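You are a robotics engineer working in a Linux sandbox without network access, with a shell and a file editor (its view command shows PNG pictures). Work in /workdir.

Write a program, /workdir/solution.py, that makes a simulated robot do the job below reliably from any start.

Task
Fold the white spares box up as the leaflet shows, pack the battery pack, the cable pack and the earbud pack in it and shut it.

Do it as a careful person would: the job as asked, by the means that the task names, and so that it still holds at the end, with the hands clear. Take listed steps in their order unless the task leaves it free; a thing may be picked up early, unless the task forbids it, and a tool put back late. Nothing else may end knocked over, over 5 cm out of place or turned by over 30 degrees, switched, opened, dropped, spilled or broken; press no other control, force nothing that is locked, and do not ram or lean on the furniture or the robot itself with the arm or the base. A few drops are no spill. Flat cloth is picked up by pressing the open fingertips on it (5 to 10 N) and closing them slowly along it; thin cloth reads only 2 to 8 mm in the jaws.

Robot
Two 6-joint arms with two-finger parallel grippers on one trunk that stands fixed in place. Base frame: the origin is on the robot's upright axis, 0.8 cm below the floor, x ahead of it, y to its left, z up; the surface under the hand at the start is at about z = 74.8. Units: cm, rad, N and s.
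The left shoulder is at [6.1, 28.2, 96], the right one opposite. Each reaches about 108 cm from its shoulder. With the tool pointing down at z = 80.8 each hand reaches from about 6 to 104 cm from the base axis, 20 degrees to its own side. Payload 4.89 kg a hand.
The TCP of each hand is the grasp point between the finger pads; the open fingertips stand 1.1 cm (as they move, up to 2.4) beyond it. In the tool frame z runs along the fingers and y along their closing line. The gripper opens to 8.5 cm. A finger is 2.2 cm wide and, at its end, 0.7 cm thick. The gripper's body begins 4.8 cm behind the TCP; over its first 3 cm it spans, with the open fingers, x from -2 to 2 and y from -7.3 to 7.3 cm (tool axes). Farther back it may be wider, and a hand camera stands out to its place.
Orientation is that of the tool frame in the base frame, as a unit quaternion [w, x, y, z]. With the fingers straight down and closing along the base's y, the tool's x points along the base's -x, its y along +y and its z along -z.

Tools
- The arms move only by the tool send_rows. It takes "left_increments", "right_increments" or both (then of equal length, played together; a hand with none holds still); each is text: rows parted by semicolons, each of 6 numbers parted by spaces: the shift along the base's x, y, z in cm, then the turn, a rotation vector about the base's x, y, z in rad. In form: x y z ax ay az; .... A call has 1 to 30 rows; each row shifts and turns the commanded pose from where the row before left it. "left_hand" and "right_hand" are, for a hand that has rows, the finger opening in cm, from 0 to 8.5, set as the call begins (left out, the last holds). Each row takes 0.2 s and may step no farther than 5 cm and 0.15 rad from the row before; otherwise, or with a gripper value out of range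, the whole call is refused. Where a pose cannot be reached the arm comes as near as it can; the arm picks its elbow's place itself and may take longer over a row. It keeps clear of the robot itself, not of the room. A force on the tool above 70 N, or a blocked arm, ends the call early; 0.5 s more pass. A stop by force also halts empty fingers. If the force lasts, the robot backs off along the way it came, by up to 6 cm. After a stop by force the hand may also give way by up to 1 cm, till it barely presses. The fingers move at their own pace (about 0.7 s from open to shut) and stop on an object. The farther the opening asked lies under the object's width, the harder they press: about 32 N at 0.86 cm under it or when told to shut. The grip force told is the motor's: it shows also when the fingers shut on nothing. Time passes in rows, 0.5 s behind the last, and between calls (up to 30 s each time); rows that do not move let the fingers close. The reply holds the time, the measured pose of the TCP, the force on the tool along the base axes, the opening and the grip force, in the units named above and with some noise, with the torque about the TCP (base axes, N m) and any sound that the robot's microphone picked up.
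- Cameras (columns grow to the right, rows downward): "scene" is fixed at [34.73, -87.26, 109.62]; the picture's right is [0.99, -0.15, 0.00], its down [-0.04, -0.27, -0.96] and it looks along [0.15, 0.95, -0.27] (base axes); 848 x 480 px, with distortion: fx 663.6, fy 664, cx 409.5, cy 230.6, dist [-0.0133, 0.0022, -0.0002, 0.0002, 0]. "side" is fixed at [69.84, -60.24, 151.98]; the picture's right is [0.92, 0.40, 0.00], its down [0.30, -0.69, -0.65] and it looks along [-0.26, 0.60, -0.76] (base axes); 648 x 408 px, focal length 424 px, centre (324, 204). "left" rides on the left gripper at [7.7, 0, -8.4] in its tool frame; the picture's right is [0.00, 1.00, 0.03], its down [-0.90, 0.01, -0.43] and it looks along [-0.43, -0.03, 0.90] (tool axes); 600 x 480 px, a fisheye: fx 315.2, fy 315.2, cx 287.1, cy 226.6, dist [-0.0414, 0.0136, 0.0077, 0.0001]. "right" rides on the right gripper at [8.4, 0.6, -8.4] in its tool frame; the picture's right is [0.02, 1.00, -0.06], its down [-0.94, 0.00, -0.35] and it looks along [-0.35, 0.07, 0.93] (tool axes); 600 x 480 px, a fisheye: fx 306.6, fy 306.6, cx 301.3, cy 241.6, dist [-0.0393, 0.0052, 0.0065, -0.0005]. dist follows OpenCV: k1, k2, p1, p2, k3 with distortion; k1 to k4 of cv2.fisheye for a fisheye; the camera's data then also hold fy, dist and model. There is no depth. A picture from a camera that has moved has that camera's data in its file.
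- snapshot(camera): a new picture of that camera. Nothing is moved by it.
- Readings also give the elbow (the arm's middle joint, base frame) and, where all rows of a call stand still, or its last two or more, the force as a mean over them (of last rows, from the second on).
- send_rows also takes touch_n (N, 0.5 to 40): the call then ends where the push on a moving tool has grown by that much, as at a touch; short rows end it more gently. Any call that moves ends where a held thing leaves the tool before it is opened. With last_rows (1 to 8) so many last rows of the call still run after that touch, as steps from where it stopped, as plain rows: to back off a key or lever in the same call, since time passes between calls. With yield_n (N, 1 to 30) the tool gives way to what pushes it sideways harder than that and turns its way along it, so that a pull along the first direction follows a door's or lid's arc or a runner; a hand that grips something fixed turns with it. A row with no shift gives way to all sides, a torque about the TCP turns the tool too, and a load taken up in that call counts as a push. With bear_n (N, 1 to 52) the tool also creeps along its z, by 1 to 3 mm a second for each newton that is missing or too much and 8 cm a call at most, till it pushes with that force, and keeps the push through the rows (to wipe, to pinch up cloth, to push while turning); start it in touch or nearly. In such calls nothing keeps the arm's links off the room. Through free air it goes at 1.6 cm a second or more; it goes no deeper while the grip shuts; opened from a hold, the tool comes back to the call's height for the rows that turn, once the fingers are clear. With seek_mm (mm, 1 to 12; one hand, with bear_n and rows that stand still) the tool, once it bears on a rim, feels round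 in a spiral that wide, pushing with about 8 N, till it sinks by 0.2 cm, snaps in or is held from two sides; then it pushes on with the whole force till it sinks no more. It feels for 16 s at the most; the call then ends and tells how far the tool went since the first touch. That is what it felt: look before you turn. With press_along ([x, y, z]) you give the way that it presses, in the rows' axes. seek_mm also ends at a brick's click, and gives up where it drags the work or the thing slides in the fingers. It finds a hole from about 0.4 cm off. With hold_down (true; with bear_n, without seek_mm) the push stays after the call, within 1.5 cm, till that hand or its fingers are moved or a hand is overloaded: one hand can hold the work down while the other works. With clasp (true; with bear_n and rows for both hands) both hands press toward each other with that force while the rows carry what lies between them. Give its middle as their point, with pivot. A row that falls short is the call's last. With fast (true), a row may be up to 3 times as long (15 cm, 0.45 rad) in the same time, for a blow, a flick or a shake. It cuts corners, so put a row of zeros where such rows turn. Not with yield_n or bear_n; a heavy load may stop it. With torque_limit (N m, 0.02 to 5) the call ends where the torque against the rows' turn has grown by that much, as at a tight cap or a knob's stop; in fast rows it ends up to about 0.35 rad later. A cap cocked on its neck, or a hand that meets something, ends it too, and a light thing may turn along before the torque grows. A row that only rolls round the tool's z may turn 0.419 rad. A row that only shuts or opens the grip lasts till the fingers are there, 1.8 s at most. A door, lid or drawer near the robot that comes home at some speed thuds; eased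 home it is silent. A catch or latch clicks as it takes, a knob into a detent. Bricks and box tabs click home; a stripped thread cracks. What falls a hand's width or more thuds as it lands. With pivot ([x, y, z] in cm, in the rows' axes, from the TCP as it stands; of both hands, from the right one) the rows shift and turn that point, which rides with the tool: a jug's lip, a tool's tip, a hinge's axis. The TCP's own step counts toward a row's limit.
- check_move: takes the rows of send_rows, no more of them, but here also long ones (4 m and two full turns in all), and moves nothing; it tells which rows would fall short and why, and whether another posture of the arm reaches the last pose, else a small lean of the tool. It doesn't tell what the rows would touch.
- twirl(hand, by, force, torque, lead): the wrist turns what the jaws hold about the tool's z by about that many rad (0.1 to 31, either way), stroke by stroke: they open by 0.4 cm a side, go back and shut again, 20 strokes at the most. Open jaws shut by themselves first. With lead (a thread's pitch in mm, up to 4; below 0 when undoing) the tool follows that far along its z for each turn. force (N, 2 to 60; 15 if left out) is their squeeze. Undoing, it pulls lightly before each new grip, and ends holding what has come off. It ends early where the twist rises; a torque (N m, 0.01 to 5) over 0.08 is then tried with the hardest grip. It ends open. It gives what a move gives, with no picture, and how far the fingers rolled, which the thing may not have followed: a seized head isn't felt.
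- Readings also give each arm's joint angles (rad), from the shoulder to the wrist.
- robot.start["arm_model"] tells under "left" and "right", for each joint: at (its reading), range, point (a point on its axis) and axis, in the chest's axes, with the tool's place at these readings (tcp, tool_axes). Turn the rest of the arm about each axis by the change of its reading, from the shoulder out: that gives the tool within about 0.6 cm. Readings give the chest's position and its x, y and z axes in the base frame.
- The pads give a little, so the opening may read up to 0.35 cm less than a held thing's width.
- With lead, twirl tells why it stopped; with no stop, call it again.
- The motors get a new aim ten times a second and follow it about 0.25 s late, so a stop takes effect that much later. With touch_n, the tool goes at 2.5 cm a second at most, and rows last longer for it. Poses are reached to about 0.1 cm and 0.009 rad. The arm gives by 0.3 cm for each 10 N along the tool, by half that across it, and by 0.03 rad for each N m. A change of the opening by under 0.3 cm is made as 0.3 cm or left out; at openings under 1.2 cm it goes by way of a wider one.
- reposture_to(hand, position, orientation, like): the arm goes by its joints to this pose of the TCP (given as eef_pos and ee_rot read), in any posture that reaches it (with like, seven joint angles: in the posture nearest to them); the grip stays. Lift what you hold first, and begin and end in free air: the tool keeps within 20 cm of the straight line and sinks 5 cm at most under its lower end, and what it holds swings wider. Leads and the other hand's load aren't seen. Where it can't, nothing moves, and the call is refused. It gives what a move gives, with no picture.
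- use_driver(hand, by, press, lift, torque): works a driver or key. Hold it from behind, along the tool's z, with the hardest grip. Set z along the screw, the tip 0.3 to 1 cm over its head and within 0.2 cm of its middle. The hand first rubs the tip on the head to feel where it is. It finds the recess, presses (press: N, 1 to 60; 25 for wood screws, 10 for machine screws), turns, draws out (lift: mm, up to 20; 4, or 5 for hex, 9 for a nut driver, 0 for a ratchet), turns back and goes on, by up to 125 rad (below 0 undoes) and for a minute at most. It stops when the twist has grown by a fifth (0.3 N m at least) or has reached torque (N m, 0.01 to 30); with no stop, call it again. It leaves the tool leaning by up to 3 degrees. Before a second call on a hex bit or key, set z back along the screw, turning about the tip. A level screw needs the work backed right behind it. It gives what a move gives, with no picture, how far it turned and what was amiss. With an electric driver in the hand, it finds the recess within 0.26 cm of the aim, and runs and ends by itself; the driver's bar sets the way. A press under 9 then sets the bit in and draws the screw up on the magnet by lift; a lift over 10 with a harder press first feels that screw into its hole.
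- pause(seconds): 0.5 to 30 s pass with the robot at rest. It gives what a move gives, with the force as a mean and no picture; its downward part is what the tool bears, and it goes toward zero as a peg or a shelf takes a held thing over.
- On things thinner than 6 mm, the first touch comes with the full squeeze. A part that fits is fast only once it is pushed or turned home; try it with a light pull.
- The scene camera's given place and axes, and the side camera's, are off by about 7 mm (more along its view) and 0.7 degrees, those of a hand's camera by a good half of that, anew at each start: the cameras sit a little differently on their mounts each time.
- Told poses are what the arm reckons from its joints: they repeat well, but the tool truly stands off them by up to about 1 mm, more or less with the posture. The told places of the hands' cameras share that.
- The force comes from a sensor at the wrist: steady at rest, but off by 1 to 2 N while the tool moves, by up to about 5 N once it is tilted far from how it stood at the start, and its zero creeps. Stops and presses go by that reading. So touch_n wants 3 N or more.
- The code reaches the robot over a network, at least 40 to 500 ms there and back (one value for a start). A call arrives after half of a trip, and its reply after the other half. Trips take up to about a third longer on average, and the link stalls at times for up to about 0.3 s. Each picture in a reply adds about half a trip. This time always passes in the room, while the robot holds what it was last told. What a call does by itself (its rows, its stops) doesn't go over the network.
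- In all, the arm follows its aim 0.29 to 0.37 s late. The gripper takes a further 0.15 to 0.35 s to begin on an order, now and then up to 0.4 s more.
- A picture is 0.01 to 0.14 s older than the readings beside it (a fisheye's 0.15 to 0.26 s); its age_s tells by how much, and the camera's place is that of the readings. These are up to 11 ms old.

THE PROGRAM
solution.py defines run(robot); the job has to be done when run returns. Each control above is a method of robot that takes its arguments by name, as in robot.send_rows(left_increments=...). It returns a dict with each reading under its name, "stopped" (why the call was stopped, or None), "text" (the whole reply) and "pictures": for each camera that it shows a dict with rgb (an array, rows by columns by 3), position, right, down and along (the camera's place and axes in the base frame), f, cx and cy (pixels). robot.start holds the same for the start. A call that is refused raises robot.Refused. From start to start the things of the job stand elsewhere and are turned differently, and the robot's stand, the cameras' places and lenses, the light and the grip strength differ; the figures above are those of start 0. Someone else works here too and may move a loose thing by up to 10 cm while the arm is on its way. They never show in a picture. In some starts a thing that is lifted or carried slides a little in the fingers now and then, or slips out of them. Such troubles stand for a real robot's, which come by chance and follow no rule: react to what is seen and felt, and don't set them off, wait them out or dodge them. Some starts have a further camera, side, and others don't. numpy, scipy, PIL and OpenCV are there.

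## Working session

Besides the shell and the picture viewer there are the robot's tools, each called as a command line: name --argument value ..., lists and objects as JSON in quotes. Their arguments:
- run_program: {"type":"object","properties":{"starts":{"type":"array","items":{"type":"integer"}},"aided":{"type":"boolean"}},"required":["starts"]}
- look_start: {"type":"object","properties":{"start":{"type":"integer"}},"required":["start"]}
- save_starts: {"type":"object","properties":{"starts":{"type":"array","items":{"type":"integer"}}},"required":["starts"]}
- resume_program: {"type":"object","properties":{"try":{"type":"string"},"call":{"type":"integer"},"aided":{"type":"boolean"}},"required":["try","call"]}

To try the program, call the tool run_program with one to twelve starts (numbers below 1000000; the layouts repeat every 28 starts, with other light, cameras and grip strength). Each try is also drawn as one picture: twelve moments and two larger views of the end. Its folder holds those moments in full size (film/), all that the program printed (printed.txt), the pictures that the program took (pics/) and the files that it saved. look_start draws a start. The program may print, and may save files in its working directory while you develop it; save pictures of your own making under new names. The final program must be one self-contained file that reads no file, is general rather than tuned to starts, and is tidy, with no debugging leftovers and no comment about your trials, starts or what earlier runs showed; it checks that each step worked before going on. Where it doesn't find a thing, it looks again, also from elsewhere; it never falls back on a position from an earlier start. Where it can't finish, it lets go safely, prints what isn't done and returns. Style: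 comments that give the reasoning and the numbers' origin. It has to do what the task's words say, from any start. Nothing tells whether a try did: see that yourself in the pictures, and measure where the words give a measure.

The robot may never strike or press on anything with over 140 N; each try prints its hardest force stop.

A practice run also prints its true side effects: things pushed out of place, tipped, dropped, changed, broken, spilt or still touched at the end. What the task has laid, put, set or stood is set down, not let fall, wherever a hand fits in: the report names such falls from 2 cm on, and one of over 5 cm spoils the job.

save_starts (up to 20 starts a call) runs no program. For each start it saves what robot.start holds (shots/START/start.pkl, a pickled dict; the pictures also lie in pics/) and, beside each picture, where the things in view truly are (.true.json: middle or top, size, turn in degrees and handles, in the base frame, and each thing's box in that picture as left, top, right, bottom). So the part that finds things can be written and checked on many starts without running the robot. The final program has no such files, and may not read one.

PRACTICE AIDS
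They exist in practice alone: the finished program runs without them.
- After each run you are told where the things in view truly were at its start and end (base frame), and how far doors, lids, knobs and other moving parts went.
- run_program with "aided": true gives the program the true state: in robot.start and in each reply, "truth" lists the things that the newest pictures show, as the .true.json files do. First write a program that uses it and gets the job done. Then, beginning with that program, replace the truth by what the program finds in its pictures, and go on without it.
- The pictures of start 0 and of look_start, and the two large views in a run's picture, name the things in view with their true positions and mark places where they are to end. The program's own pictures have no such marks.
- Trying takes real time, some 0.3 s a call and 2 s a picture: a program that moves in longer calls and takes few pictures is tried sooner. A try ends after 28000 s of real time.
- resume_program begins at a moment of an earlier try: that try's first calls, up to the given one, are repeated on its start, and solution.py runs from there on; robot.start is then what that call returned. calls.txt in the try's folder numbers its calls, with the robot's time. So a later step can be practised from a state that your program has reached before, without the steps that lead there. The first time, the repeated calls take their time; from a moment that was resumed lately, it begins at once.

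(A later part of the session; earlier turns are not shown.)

run_program --starts '[50,51,52,53,55]'

```text
start 50: the program ran to its end; ended at 916 s after 469 calls; force stops 0; side effects: none; picture: runs/047_start50/film.png
truly, at the start (base frame, cm): white spares box middle [59.7, 1.9, 73.4], turned 179.0 degrees; battery pack middle [61.7, 23.5, 74.1], turned 78.0 degrees; white spares box inside top [59.7, 1.7, 73.5], turned 179.0 degrees; cable pack middle [61.4, -25.8, 74.1], turned 6.0 degrees; earbud pack middle [49.8, 25.9, 74.0], turned 108.0 degrees; white spares box lid flap middle [59.1, -19.5, 73.4], turned to 0.0 degrees (shut 90.0, open 0.0); white spares box left lid wing middle [70.4, -13.4, 73.4], turned to 0.0 degrees (shut 90.0, open 0.0); white spares box lid middle [59.3, -12.9, 73.4], turned to -0.0 degrees (shut 90.0, open 0.0); leaflet middle [89.6, -10.1, 86.5], turned -91.0 degrees; white spares box left back ear middle [71.6, -6.0, 73.4], turned to 0.0 degrees (shut 90.0, open 0.0); white spares box back wall middle [59.5, -5.8, 73.4], turned to -0.0 degrees (shut 90.0, open 0.0); white spares box right lid wing middle [48.2, -12.8, 73.4], turned to 0.0 degrees (shut 90.0, open 0.0); white spares box inner wall middle [60.0, 14.0, 73.4], turned to 0.0 degrees (shut 90.0, open 0.0); white spares box left side middle [71.8, 1.5, 73.4], turned to 0.0 degrees (shut 90.0, open 0.0); white spares box wall top middle [59.9, 11.8, 73.4], turned to -0.0 degrees (shut 90.0, open 0.0); white spares box front wall middle [59.9, 9.5, 73.4], turned to -0.0 degrees (shut 90.0, open 0.0)
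truly, at the end (base frame, cm): white spares box middle [49.7, -0.3, 73.4], turned -95.0 degrees; battery pack middle [49.5, -0.6, 74.4], turned 84.0 degrees; white spares box inside top [49.8, -0.3, 73.5], turned -95.0 degrees; cable pack middle [49.4, -6.3, 74.4], turned 85.0 degrees; earbud pack middle [50.2, 5.8, 74.3], turned 85.0 degrees; white spares box left lid wing middle [50.9, 9.2, 75.8], turned to 94.5 degrees (shut 90.0, open 0.0); white spares box left side middle [50.5, 9.8, 75.4], turned to 89.7 degrees (shut 90.0, open 0.0); white spares box right lid wing middle [49.3, -9.9, 75.8], turned to 94.9 degrees (shut 90.0, open 0.0); white spares box right back ear middle [54.3, -8.7, 75.3], turned to 89.3 degrees (shut 90.0, open 0.0); white spares box left back ear middle [55.7, 7.1, 75.3], turned to 89.2 degrees (shut 90.0, open 0.0); white spares box right side middle [48.8, -10.4, 75.4], turned to 89.9 degrees (shut 90.0, open 0.0); white spares box left front ear middle [45.0, 7.8, 75.3], turned to 89.5 degrees (shut 90.0, open 0.0); white spares box lid middle [50.4, -0.4, 77.2], turned to 93.7 degrees (shut 90.0, open 0.0); white spares box right front ear middle [43.7, -7.6, 75.3], turned to 89.5 degrees (shut 90.0, open 0.0); white spares box wall top middle [44.3, 0.1, 77.3], turned to 88.9 degrees (shut 90.0, open 0.0); white spares box back wall middle [55.4, -0.8, 75.4], turned to 86.8 degrees (shut 90.0, open 0.0)
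truly, parts that move: white spares box lid flap turns from 90 (shut) to 0 (open) degrees: 0 at the start, 0 to 105.2 on the way, 85.5 at the end; white spares box left lid wing turns from 90 (shut) to 0 (open) degrees: 0 at the start, 0 to 172 on the way, 94.5 at the end; white spares box lid turns from 90 (shut) to 0 (open) degrees: -0 at the start, -0 to 93.7 on the way, 93.7 at the end; white spares box left back ear turns from 90 (shut) to 0 (open) degrees: 0 at the start, -78.9 to 167.9 on the way, 89.2 at the end; white spares box back wall turns from 90 (shut) to 0 (open) degrees: -0 at the start, -0 to 90.8 on the way, 86.8 at the end; white spares box right lid wing turns from 90 (shut) to 0 (open) degrees: 0 at the start, 0 to 172 on the way, 94.9 at the end; white spares box inner wall turns from 90 (shut) to 0 (open) degrees: 0 at the start, 0 to 108.6 on the way, 90.1 at the end; white spares box left side turns from 90 (shut) to 0 (open) degrees: 0 at the start, 0 to 161 on the way, 89.7 at the end
The box is folded, packed and shut.

start 51: the program ran to its end; ended at 1001 s after 438 calls; force stops 0; side effects: none; picture: runs/047_start51/film.png
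truly, at the start (base frame, cm): white spares box middle [41.3, -8.5, 74.7], turned -111.0 degrees; battery pack middle [54.6, 17.2, 75.3], turned 59.0 degrees; white spares box inside top [41.5, -8.5, 74.8], turned -111.0 degrees; cable pack middle [44.2, 17.0, 75.3], turned -77.0 degrees; earbud pack middle [40.0, -33.6, 75.3], turned 96.0 degrees; leaflet middle [81.5, -24.3, 87.8], turned -105.0 degrees; white spares box lid flap middle [61.3, -16.2, 74.7], turned to 0.0 degrees (shut 90.0, open 0.0); white spares box right lid wing middle [51.2, -24.3, 74.7], turned to 0.0 degrees (shut 90.0, open 0.0); white spares box left back ear middle [52.7, 0.0, 74.7], turned to 0.0 degrees (shut 90.0, open 0.0); white spares box left side middle [45.7, 2.8, 74.7], turned to 0.0 degrees (shut 90.0, open 0.0); white spares box lid middle [55.0, -13.8, 74.7], turned to -0.0 degrees (shut 90.0, open 0.0); white spares box left lid wing middle [59.3, -3.6, 74.7], turned to 0.0 degrees (shut 90.0, open 0.0); white spares box left front ear middle [38.5, 5.6, 74.7], turned to 0.0 degrees (shut 90.0, open 0.0); white spares box right back ear middle [44.0, -22.5, 74.7], turned to 0.0 degrees (shut 90.0, open 0.0); white spares box back wall middle [48.4, -11.2, 74.7], turned to -0.0 degrees (shut 90.0, open 0.0); white spares box right side middle [36.9, -19.8, 74.7], turned to 0.0 degrees (shut 90.0, open 0.0)
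truly, at the end (base frame, cm): white spares box middle [45.4, -6.4, 74.7], turned -95.0 degrees; battery pack middle [45.8, -5.8, 75.6], turned 86.0 degrees; white spares box inside top [45.6, -6.4, 74.8], turned -95.0 degrees; cable pack middle [46.3, -0.1, 75.6], turned -96.0 degrees; earbud pack middle [45.3, -12.5, 75.6], turned 85.0 degrees; white spares box left lid wing middle [46.8, 3.0, 77.2], turned to 97.5 degrees (shut 90.0, open 0.0); white spares box left side middle [46.3, 3.7, 76.7], turned to 90.0 degrees (shut 90.0, open 0.0); white spares box right lid wing middle [45.0, -15.9, 77.2], turned to 97.6 degrees (shut 90.0, open 0.0); white spares box left back ear middle [51.5, 1.0, 76.6], turned to 89.3 degrees (shut 90.0, open 0.0); white spares box right back ear middle [50.0, -14.8, 76.6], turned to 89.3 degrees (shut 90.0, open 0.0); white spares box right side middle [44.5, -16.5, 76.7], turned to 90.1 degrees (shut 90.0, open 0.0); white spares box left front ear middle [40.8, 1.8, 76.6], turned to 89.5 degrees (shut 90.0, open 0.0); white spares box lid middle [46.1, -6.5, 78.5], turned to 93.7 degrees (shut 90.0, open 0.0); white spares box right front ear middle [39.4, -13.6, 76.6], turned to 89.5 degrees (shut 90.0, open 0.0); white spares box wall top middle [40.1, -5.9, 78.6], turned to 88.7 degrees (shut 90.0, open 0.0); white spares box back wall middle [51.2, -6.9, 76.7], turned to 86.8 degrees (shut 90.0, open 0.0)
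truly, parts that move: white spares box lid flap turns from 90 (shut) to 0 (open) degrees: 0 at the start, 0 to 105.8 on the way, 85.5 at the end; white spares box right lid wing turns from 90 (shut) to 0 (open) degrees: 0 at the start, 0 to 172 on the way, 97.6 at the end; white spares box left back ear turns from 90 (shut) to 0 (open) degrees: 0 at the start, -78.9 to 170.6 on the way, 89.3 at the end; white spares box left side turns from 90 (shut) to 0 (open) degrees: 0 at the start, 0 to 161 on the way, 90 at the end; white spares box lid turns from 90 (shut) to 0 (open) degrees: -0 at the start, -0.1 to 93.7 on the way, 93.7 at the end; white spares box left lid wing turns from 90 (shut) to 0 (open) degrees: 0 at the start, 0 to 172 on the way, 97.5 at the end; white spares box left front ear turns from 90 (shut) to 0 (open) degrees: 0 at the start, -78.9 to 156.9 on the way, 89.5 at the end; white spares box right back ear turns from 90 (shut) to 0 (open) degrees: 0 at the start, -78.9 to 169.6 on the way, 89.3 at the end
The box is folded, packed and shut.

start 52: the program ran to its end; ended at 854 s after 431 calls; force stops 0; side effects: none; picture: runs/047_start52/film.png
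truly, at the start (base frame, cm): white spares box middle [60.1, -9.9, 74.0], turned -177.0 degrees; battery pack middle [39.0, -26.3, 74.6], turned 132.0 degrees; white spares box inside top [60.1, -10.0, 74.2], turned -177.0 degrees; cable pack middle [54.3, 27.4, 74.6], turned 49.0 degrees; earbud pack middle [41.2, 18.9, 74.7], turned 97.0 degrees; white spares box lid flap middle [61.3, -31.2, 74.0], turned to 0.0 degrees (shut 90.0, open 0.0); white spares box lid middle [60.9, -24.6, 74.0], turned to -0.0 degrees (shut 90.0, open 0.0); white spares box right lid wing middle [49.8, -25.4, 74.0], turned to 0.0 degrees (shut 90.0, open 0.0); white spares box inner wall middle [59.4, 2.3, 74.0], turned to 0.0 degrees (shut 90.0, open 0.0); white spares box wall top middle [59.6, 0.0, 74.0], turned to -0.0 degrees (shut 90.0, open 0.0); white spares box back wall middle [60.5, -17.5, 74.0], turned to -0.0 degrees (shut 90.0, open 0.0); white spares box left lid wing middle [72.0, -24.2, 74.0], turned to 0.0 degrees (shut 90.0, open 0.0); white spares box right back ear middle [48.4, -18.1, 74.0], turned to 0.0 degrees (shut 90.0, open 0.0); white spares box front wall middle [59.7, -2.3, 74.0], turned to -0.0 degrees (shut 90.0, open 0.0); white spares box right front ear middle [47.6, -2.8, 74.0], turned to 0.0 degrees (shut 90.0, open 0.0); white spares box left back ear middle [72.6, -16.8, 74.0], turned to 0.0 degrees (shut 90.0, open 0.0)
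truly, at the end (base frame, cm): white spares box middle [43.8, -3.5, 74.0], turned -88.0 degrees; battery pack middle [44.5, -10.1, 74.9], turned 92.0 degrees; white spares box inside top [44.0, -3.5, 74.2], turned -88.0 degrees; cable pack middle [43.9, -4.0, 74.9], turned 91.0 degrees; earbud pack middle [43.7, 2.4, 75.0], turned 93.0 degrees; white spares box right lid wing middle [44.7, -13.1, 76.4], turned to 95.6 degrees (shut 90.0, open 0.0); white spares box left lid wing middle [43.9, 6.1, 76.4], turned to 95.6 degrees (shut 90.0, open 0.0); white spares box left back ear middle [48.8, 4.6, 75.9], turned to 89.3 degrees (shut 90.0, open 0.0); white spares box right side middle [44.3, -13.7, 76.0], turned to 90.1 degrees (shut 90.0, open 0.0); white spares box left side middle [43.4, 6.6, 76.0], turned to 90.1 degrees (shut 90.0, open 0.0); white spares box right back ear middle [49.5, -11.2, 75.9], turned to 89.3 degrees (shut 90.0, open 0.0); white spares box lid middle [44.5, -3.5, 77.8], turned to 93.9 degrees (shut 90.0, open 0.0); white spares box right front ear middle [38.8, -11.5, 76.0], turned to 89.5 degrees (shut 90.0, open 0.0); white spares box left front ear middle [38.2, 4.0, 76.0], turned to 89.5 degrees (shut 90.0, open 0.0); white spares box back wall middle [49.6, -3.3, 76.0], turned to 86.8 degrees (shut 90.0, open 0.0); white spares box wall top middle [38.5, -3.8, 77.9], turned to 88.4 degrees (shut 90.0, open 0.0)
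truly, parts that move: white spares box lid flap turns from 90 (shut) to 0 (open) degrees: 0 at the start, 0 to 103.2 on the way, 85.3 at the end; white spares box lid turns from 90 (shut) to 0 (open) degrees: -0 at the start, -0.1 to 93.9 on the way, 93.9 at the end; white spares box right lid wing turns from 90 (shut) to 0 (open) degrees: 0 at the start, 0 to 172 on the way, 95.6 at the end; white spares box inner wall turns from 90 (shut) to 0 (open) degrees: 0 at the start, 0 to 109.3 on the way, 90.5 at the end; white spares box wall top turns from 90 (shut) to 0 (open) degrees: -0 at the start, -0 to 98 on the way, 88.4 at the end; white spares box back wall turns from 90 (shut) to 0 (open) degrees: -0 at the start, -0.1 to 90.8 on the way, 86.8 at the end; white spares box left lid wing turns from 90 (shut) to 0 (open) degrees: 0 at the start, 0 to 172 on the way, 95.6 at the end; white spares box right back ear turns from 90 (shut) to 0 (open) degrees: 0 at the start, -78.9 to 169.4 on the way, 89.3 at the end
The box is folded, packed and shut.

start 53: the program ran to its end; ended at 994 s after 436 calls; force stops 0; side effects: none; picture: runs/047_start53/film.png
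truly, at the start (base frame, cm): white spares box middle [50.8, 4.2, 73.4], turned -158.0 degrees; battery pack middle [45.3, -30.3, 74.0], turned -137.0 degrees; white spares box inside top [50.9, 4.0, 73.5], turned -158.0 degrees; cable pack middle [38.2, 40.6, 74.1], turned -19.0 degrees; earbud pack middle [39.5, 30.8, 74.0], turned -139.0 degrees; white spares box lid flap middle [58.7, -15.7, 73.4], turned to 0.0 degrees (shut 90.0, open 0.0); white spares box lid middle [56.3, -9.5, 73.4], turned to -0.0 degrees (shut 90.0, open 0.0); white spares box left lid wing middle [66.7, -5.6, 73.4], turned to 0.0 degrees (shut 90.0, open 0.0); white spares box inner wall middle [46.3, 15.5, 73.4], turned to 0.0 degrees (shut 90.0, open 0.0); white spares box back wall middle [53.6, -2.9, 73.4], turned to -0.0 degrees (shut 90.0, open 0.0); white spares box left front ear middle [59.2, 15.8, 73.4], turned to 0.0 degrees (shut 90.0, open 0.0); leaflet middle [82.0, 2.9, 86.5], turned -92.0 degrees; white spares box left back ear middle [64.8, 1.6, 73.4], turned to 0.0 degrees (shut 90.0, open 0.0); white spares box wall top middle [47.2, 13.4, 73.4], turned to -0.0 degrees (shut 90.0, open 0.0); white spares box right lid wing middle [46.0, -13.8, 73.4], turned to 0.0 degrees (shut 90.0, open 0.0); white spares box front wall middle [48.0, 11.3, 73.4], turned to -0.0 degrees (shut 90.0, open 0.0)
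truly, at the end (base frame, cm): white spares box middle [41.6, -0.5, 73.4], turned -89.0 degrees; battery pack middle [42.0, -6.7, 74.3], turned -89.0 degrees; white spares box inside top [41.8, -0.5, 73.5], turned -89.0 degrees; cable pack middle [41.4, -0.8, 74.4], turned -90.0 degrees; earbud pack middle [41.5, 5.5, 74.3], turned -89.0 degrees; white spares box right lid wing middle [42.4, -10.0, 75.8], turned to 97.6 degrees (shut 90.0, open 0.0); white spares box left lid wing middle [41.9, 9.0, 75.8], turned to 97.8 degrees (shut 90.0, open 0.0); white spares box right side middle [41.9, -10.7, 75.3], turned to 90.7 degrees (shut 90.0, open 0.0); white spares box right back ear middle [47.2, -8.3, 75.3], turned to 89.3 degrees (shut 90.0, open 0.0); white spares box left back ear middle [46.8, 7.5, 75.3], turned to 89.3 degrees (shut 90.0, open 0.0); white spares box left side middle [41.4, 9.6, 75.3], turned to 90.7 degrees (shut 90.0, open 0.0); white spares box lid middle [42.3, -0.5, 77.2], turned to 94.0 degrees (shut 90.0, open 0.0); white spares box right front ear middle [36.5, -8.4, 75.3], turned to 89.5 degrees (shut 90.0, open 0.0); white spares box left front ear middle [36.1, 7.0, 75.3], turned to 89.5 degrees (shut 90.0, open 0.0); white spares box back wall middle [47.4, -0.4, 75.3], turned to 86.9 degrees (shut 90.0, open 0.0); white spares box wall top middle [36.3, -0.7, 77.3], turned to 87.8 degrees (shut 90.0, open 0.0)
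truly, parts that move: white spares box lid flap turns from 90 (shut) to 0 (open) degrees: 0 at the start, 0 to 105 on the way, 85.2 at the end; white spares box lid turns from 90 (shut) to 0 (open) degrees: -0 at the start, -0.1 to 94 on the way, 94 at the end; white spares box left lid wing turns from 90 (shut) to 0 (open) degrees: 0 at the start, 0 to 172 on the way, 97.8 at the end; white spares box inner wall turns from 90 (shut) to 0 (open) degrees: 0 at the start, 0 to 109 on the way, 91.2 at the end; white spares box back wall turns from 90 (shut) to 0 (open) degrees: -0 at the start, -0 to 90.8 on the way, 86.9 at the end; white spares box left front ear turns from 90 (shut) to 0 (open) degrees: 0 at the start, -78.9 to 155.8 on the way, 89.5 at the end; white spares box left back ear turns from 90 (shut) to 0 (open) degrees: 0 at the start, -78.9 to 169.1 on the way, 89.3 at the end; white spares box wall top turns from 90 (shut) to 0 (open) degrees: -0 at the start, -0 to 98.9 on the way, 87.8 at the end
The box is folded, packed and shut.

start 55: the program ran to its end; ended at 1121 s after 467 calls; force stops 0; side effects: none; picture: runs/047_start55/film.png
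truly, at the start (base frame, cm): white spares box middle [48.2, -5.2, 74.6], turned 159.0 degrees; battery pack middle [39.6, 16.6, 75.3], turned 104.0 degrees; white spares box inside top [48.1, -5.3, 74.8], turned 159.0 degrees; cable pack middle [43.8, 33.4, 75.3], turned 102.0 degrees; earbud pack middle [53.8, -29.9, 75.2], turned 31.0 degrees; white spares box left lid wing middle [53.0, -23.1, 74.6], turned to 0.0 degrees (shut 90.0, open 0.0); white spares box left back ear middle [56.7, -16.6, 74.6], turned to 0.0 degrees (shut 90.0, open 0.0); white spares box left side middle [59.4, -9.6, 74.6], turned to 0.0 degrees (shut 90.0, open 0.0); white spares box lid middle [42.8, -18.9, 74.6], turned to -0.0 degrees (shut 90.0, open 0.0); white spares box back wall middle [45.4, -12.3, 74.6], turned to -0.0 degrees (shut 90.0, open 0.0); white spares box lid flap middle [40.4, -25.1, 74.6], turned to 0.0 degrees (shut 90.0, open 0.0); white spares box left front ear middle [62.2, -2.3, 74.6], turned to 0.0 degrees (shut 90.0, open 0.0); leaflet middle [88.2, -3.0, 87.7], turned -96.0 degrees; white spares box front wall middle [50.9, 2.0, 74.6], turned to -0.0 degrees (shut 90.0, open 0.0); white spares box inner wall middle [52.6, 6.2, 74.6], turned to -0.0 degrees (shut 90.0, open 0.0); white spares box wall top middle [51.8, 4.1, 74.6], turned to -0.0 degrees (shut 90.0, open 0.0)
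truly, at the end (base frame, cm): white spares box middle [48.6, -5.9, 74.6], turned -94.0 degrees; battery pack middle [48.5, -5.6, 75.6], turned 88.0 degrees; white spares box inside top [48.8, -6.0, 74.8], turned -94.0 degrees; cable pack middle [49.2, 0.2, 75.6], turned 86.0 degrees; earbud pack middle [48.5, -11.9, 75.5], turned 86.0 degrees; white spares box left lid wing middle [49.7, 3.5, 77.1], turned to 98.4 degrees (shut 90.0, open 0.0); white spares box right lid wing middle [48.4, -15.5, 77.1], turned to 98.4 degrees (shut 90.0, open 0.0); white spares box left side middle [49.3, 4.1, 76.6], turned to 90.9 degrees (shut 90.0, open 0.0); white spares box right back ear middle [53.4, -14.2, 76.5], turned to 89.3 degrees (shut 90.0, open 0.0); white spares box left back ear middle [54.5, 1.5, 76.5], turned to 89.3 degrees (shut 90.0, open 0.0); white spares box right side middle [47.9, -16.0, 76.6], turned to 90.9 degrees (shut 90.0, open 0.0); white spares box lid middle [49.3, -6.0, 78.5], turned to 93.6 degrees (shut 90.0, open 0.0); white spares box left front ear middle [43.8, 2.1, 76.5], turned to 89.5 degrees (shut 90.0, open 0.0); white spares box right front ear middle [42.7, -13.2, 76.5], turned to 89.5 degrees (shut 90.0, open 0.0); white spares box back wall middle [54.4, -6.4, 76.6], turned to 86.8 degrees (shut 90.0, open 0.0); white spares box wall top middle [43.3, -5.6, 78.5], turned to 88.0 degrees (shut 90.0, open 0.0)
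truly, parts that move: white spares box left lid wing turns from 90 (shut) to 0 (open) degrees: 0 at the start, 0 to 172 on the way, 98.4 at the end; white spares box left back ear turns from 90 (shut) to 0 (open) degrees: 0 at the start, -78.8 to 169.2 on the way, 89.3 at the end; white spares box left side turns from 90 (shut) to 0 (open) degrees: 0 at the start, 0 to 160.8 on the way, 90.9 at the end; white spares box lid turns from 90 (shut) to 0 (open) degrees: -0 at the start, -0.1 to 93.6 on the way, 93.6 at the end; white spares box back wall turns from 90 (shut) to 0 (open) degrees: -0 at the start, -0.5 to 91.1 on the way, 86.8 at the end; white spares box lid flap turns from 90 (shut) to 0 (open) degrees: 0 at the start, 0 to 104.8 on the way, 85.6 at the end; white spares box left front ear turns from 90 (shut) to 0 (open) degrees: 0 at the start, -78.8 to 157.3 on the way, 89.5 at the end; white spares box front wall turns from 90 (shut) to 0 (open) degrees: -0 at the start, -0 to 90.9 on the way, 89.2 at the end
Trouble with the earbud pack: it is no longer there
The box is folded, packed and shut.
```

View /workdir/runs/047_start55/film.png

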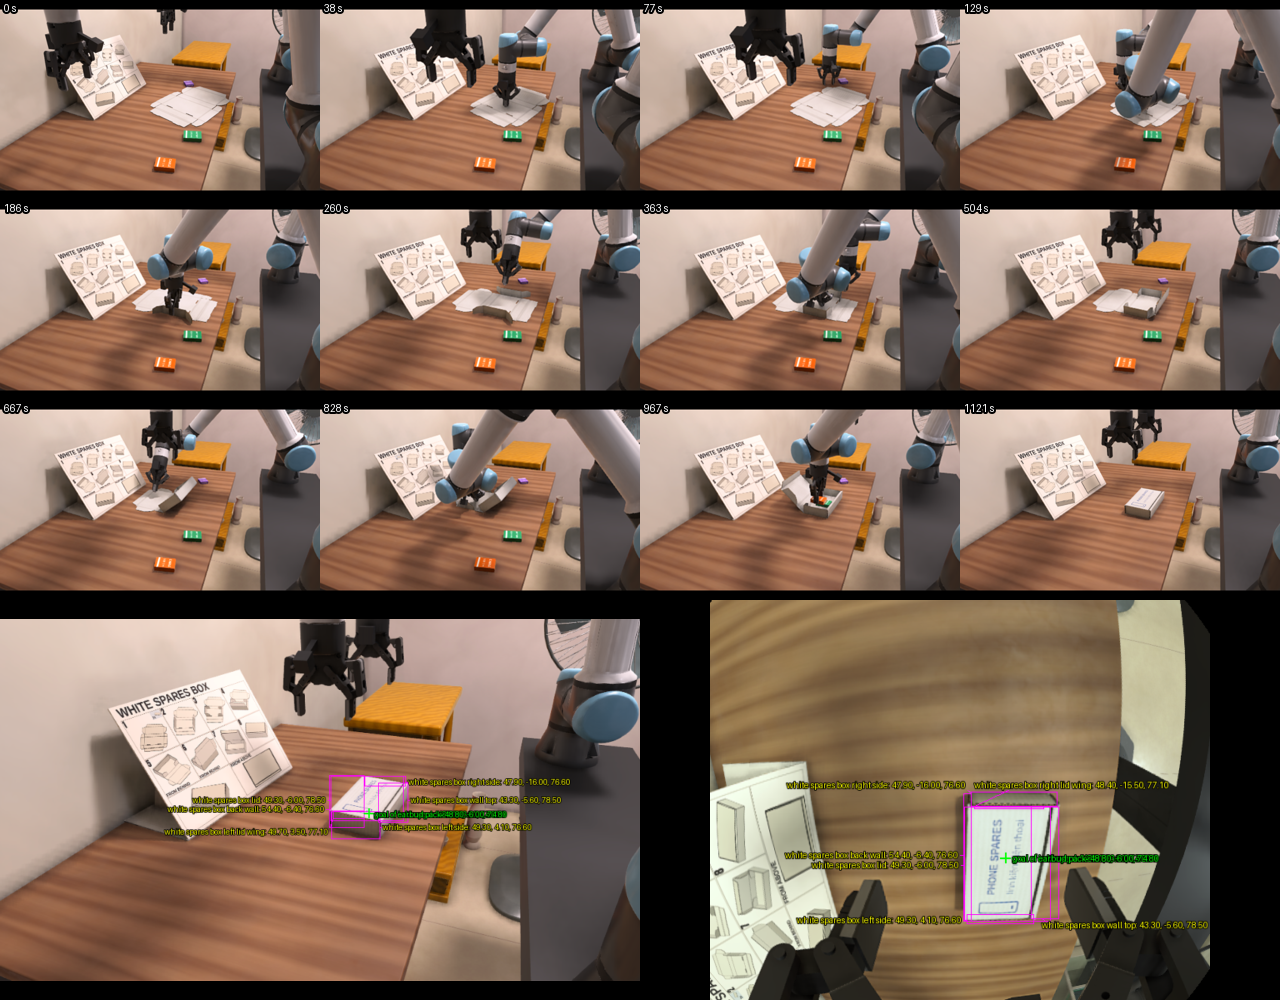

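```bash
cd /workdir && ls runs/047_start55 runs/047_start55/film
```

```text
runs/047_start55:
calls.txt
film
film.png
pics
printed.txt
solution.py

runs/047_start55/film:
00_0s.png
01_38s.png
02_77s.png
03_129s.png
04_186s.png
05_260s.png
06_363s.png
07_504s.png
08_667s.png
09_828s.png
10_967s.png
11_1121s.png
```

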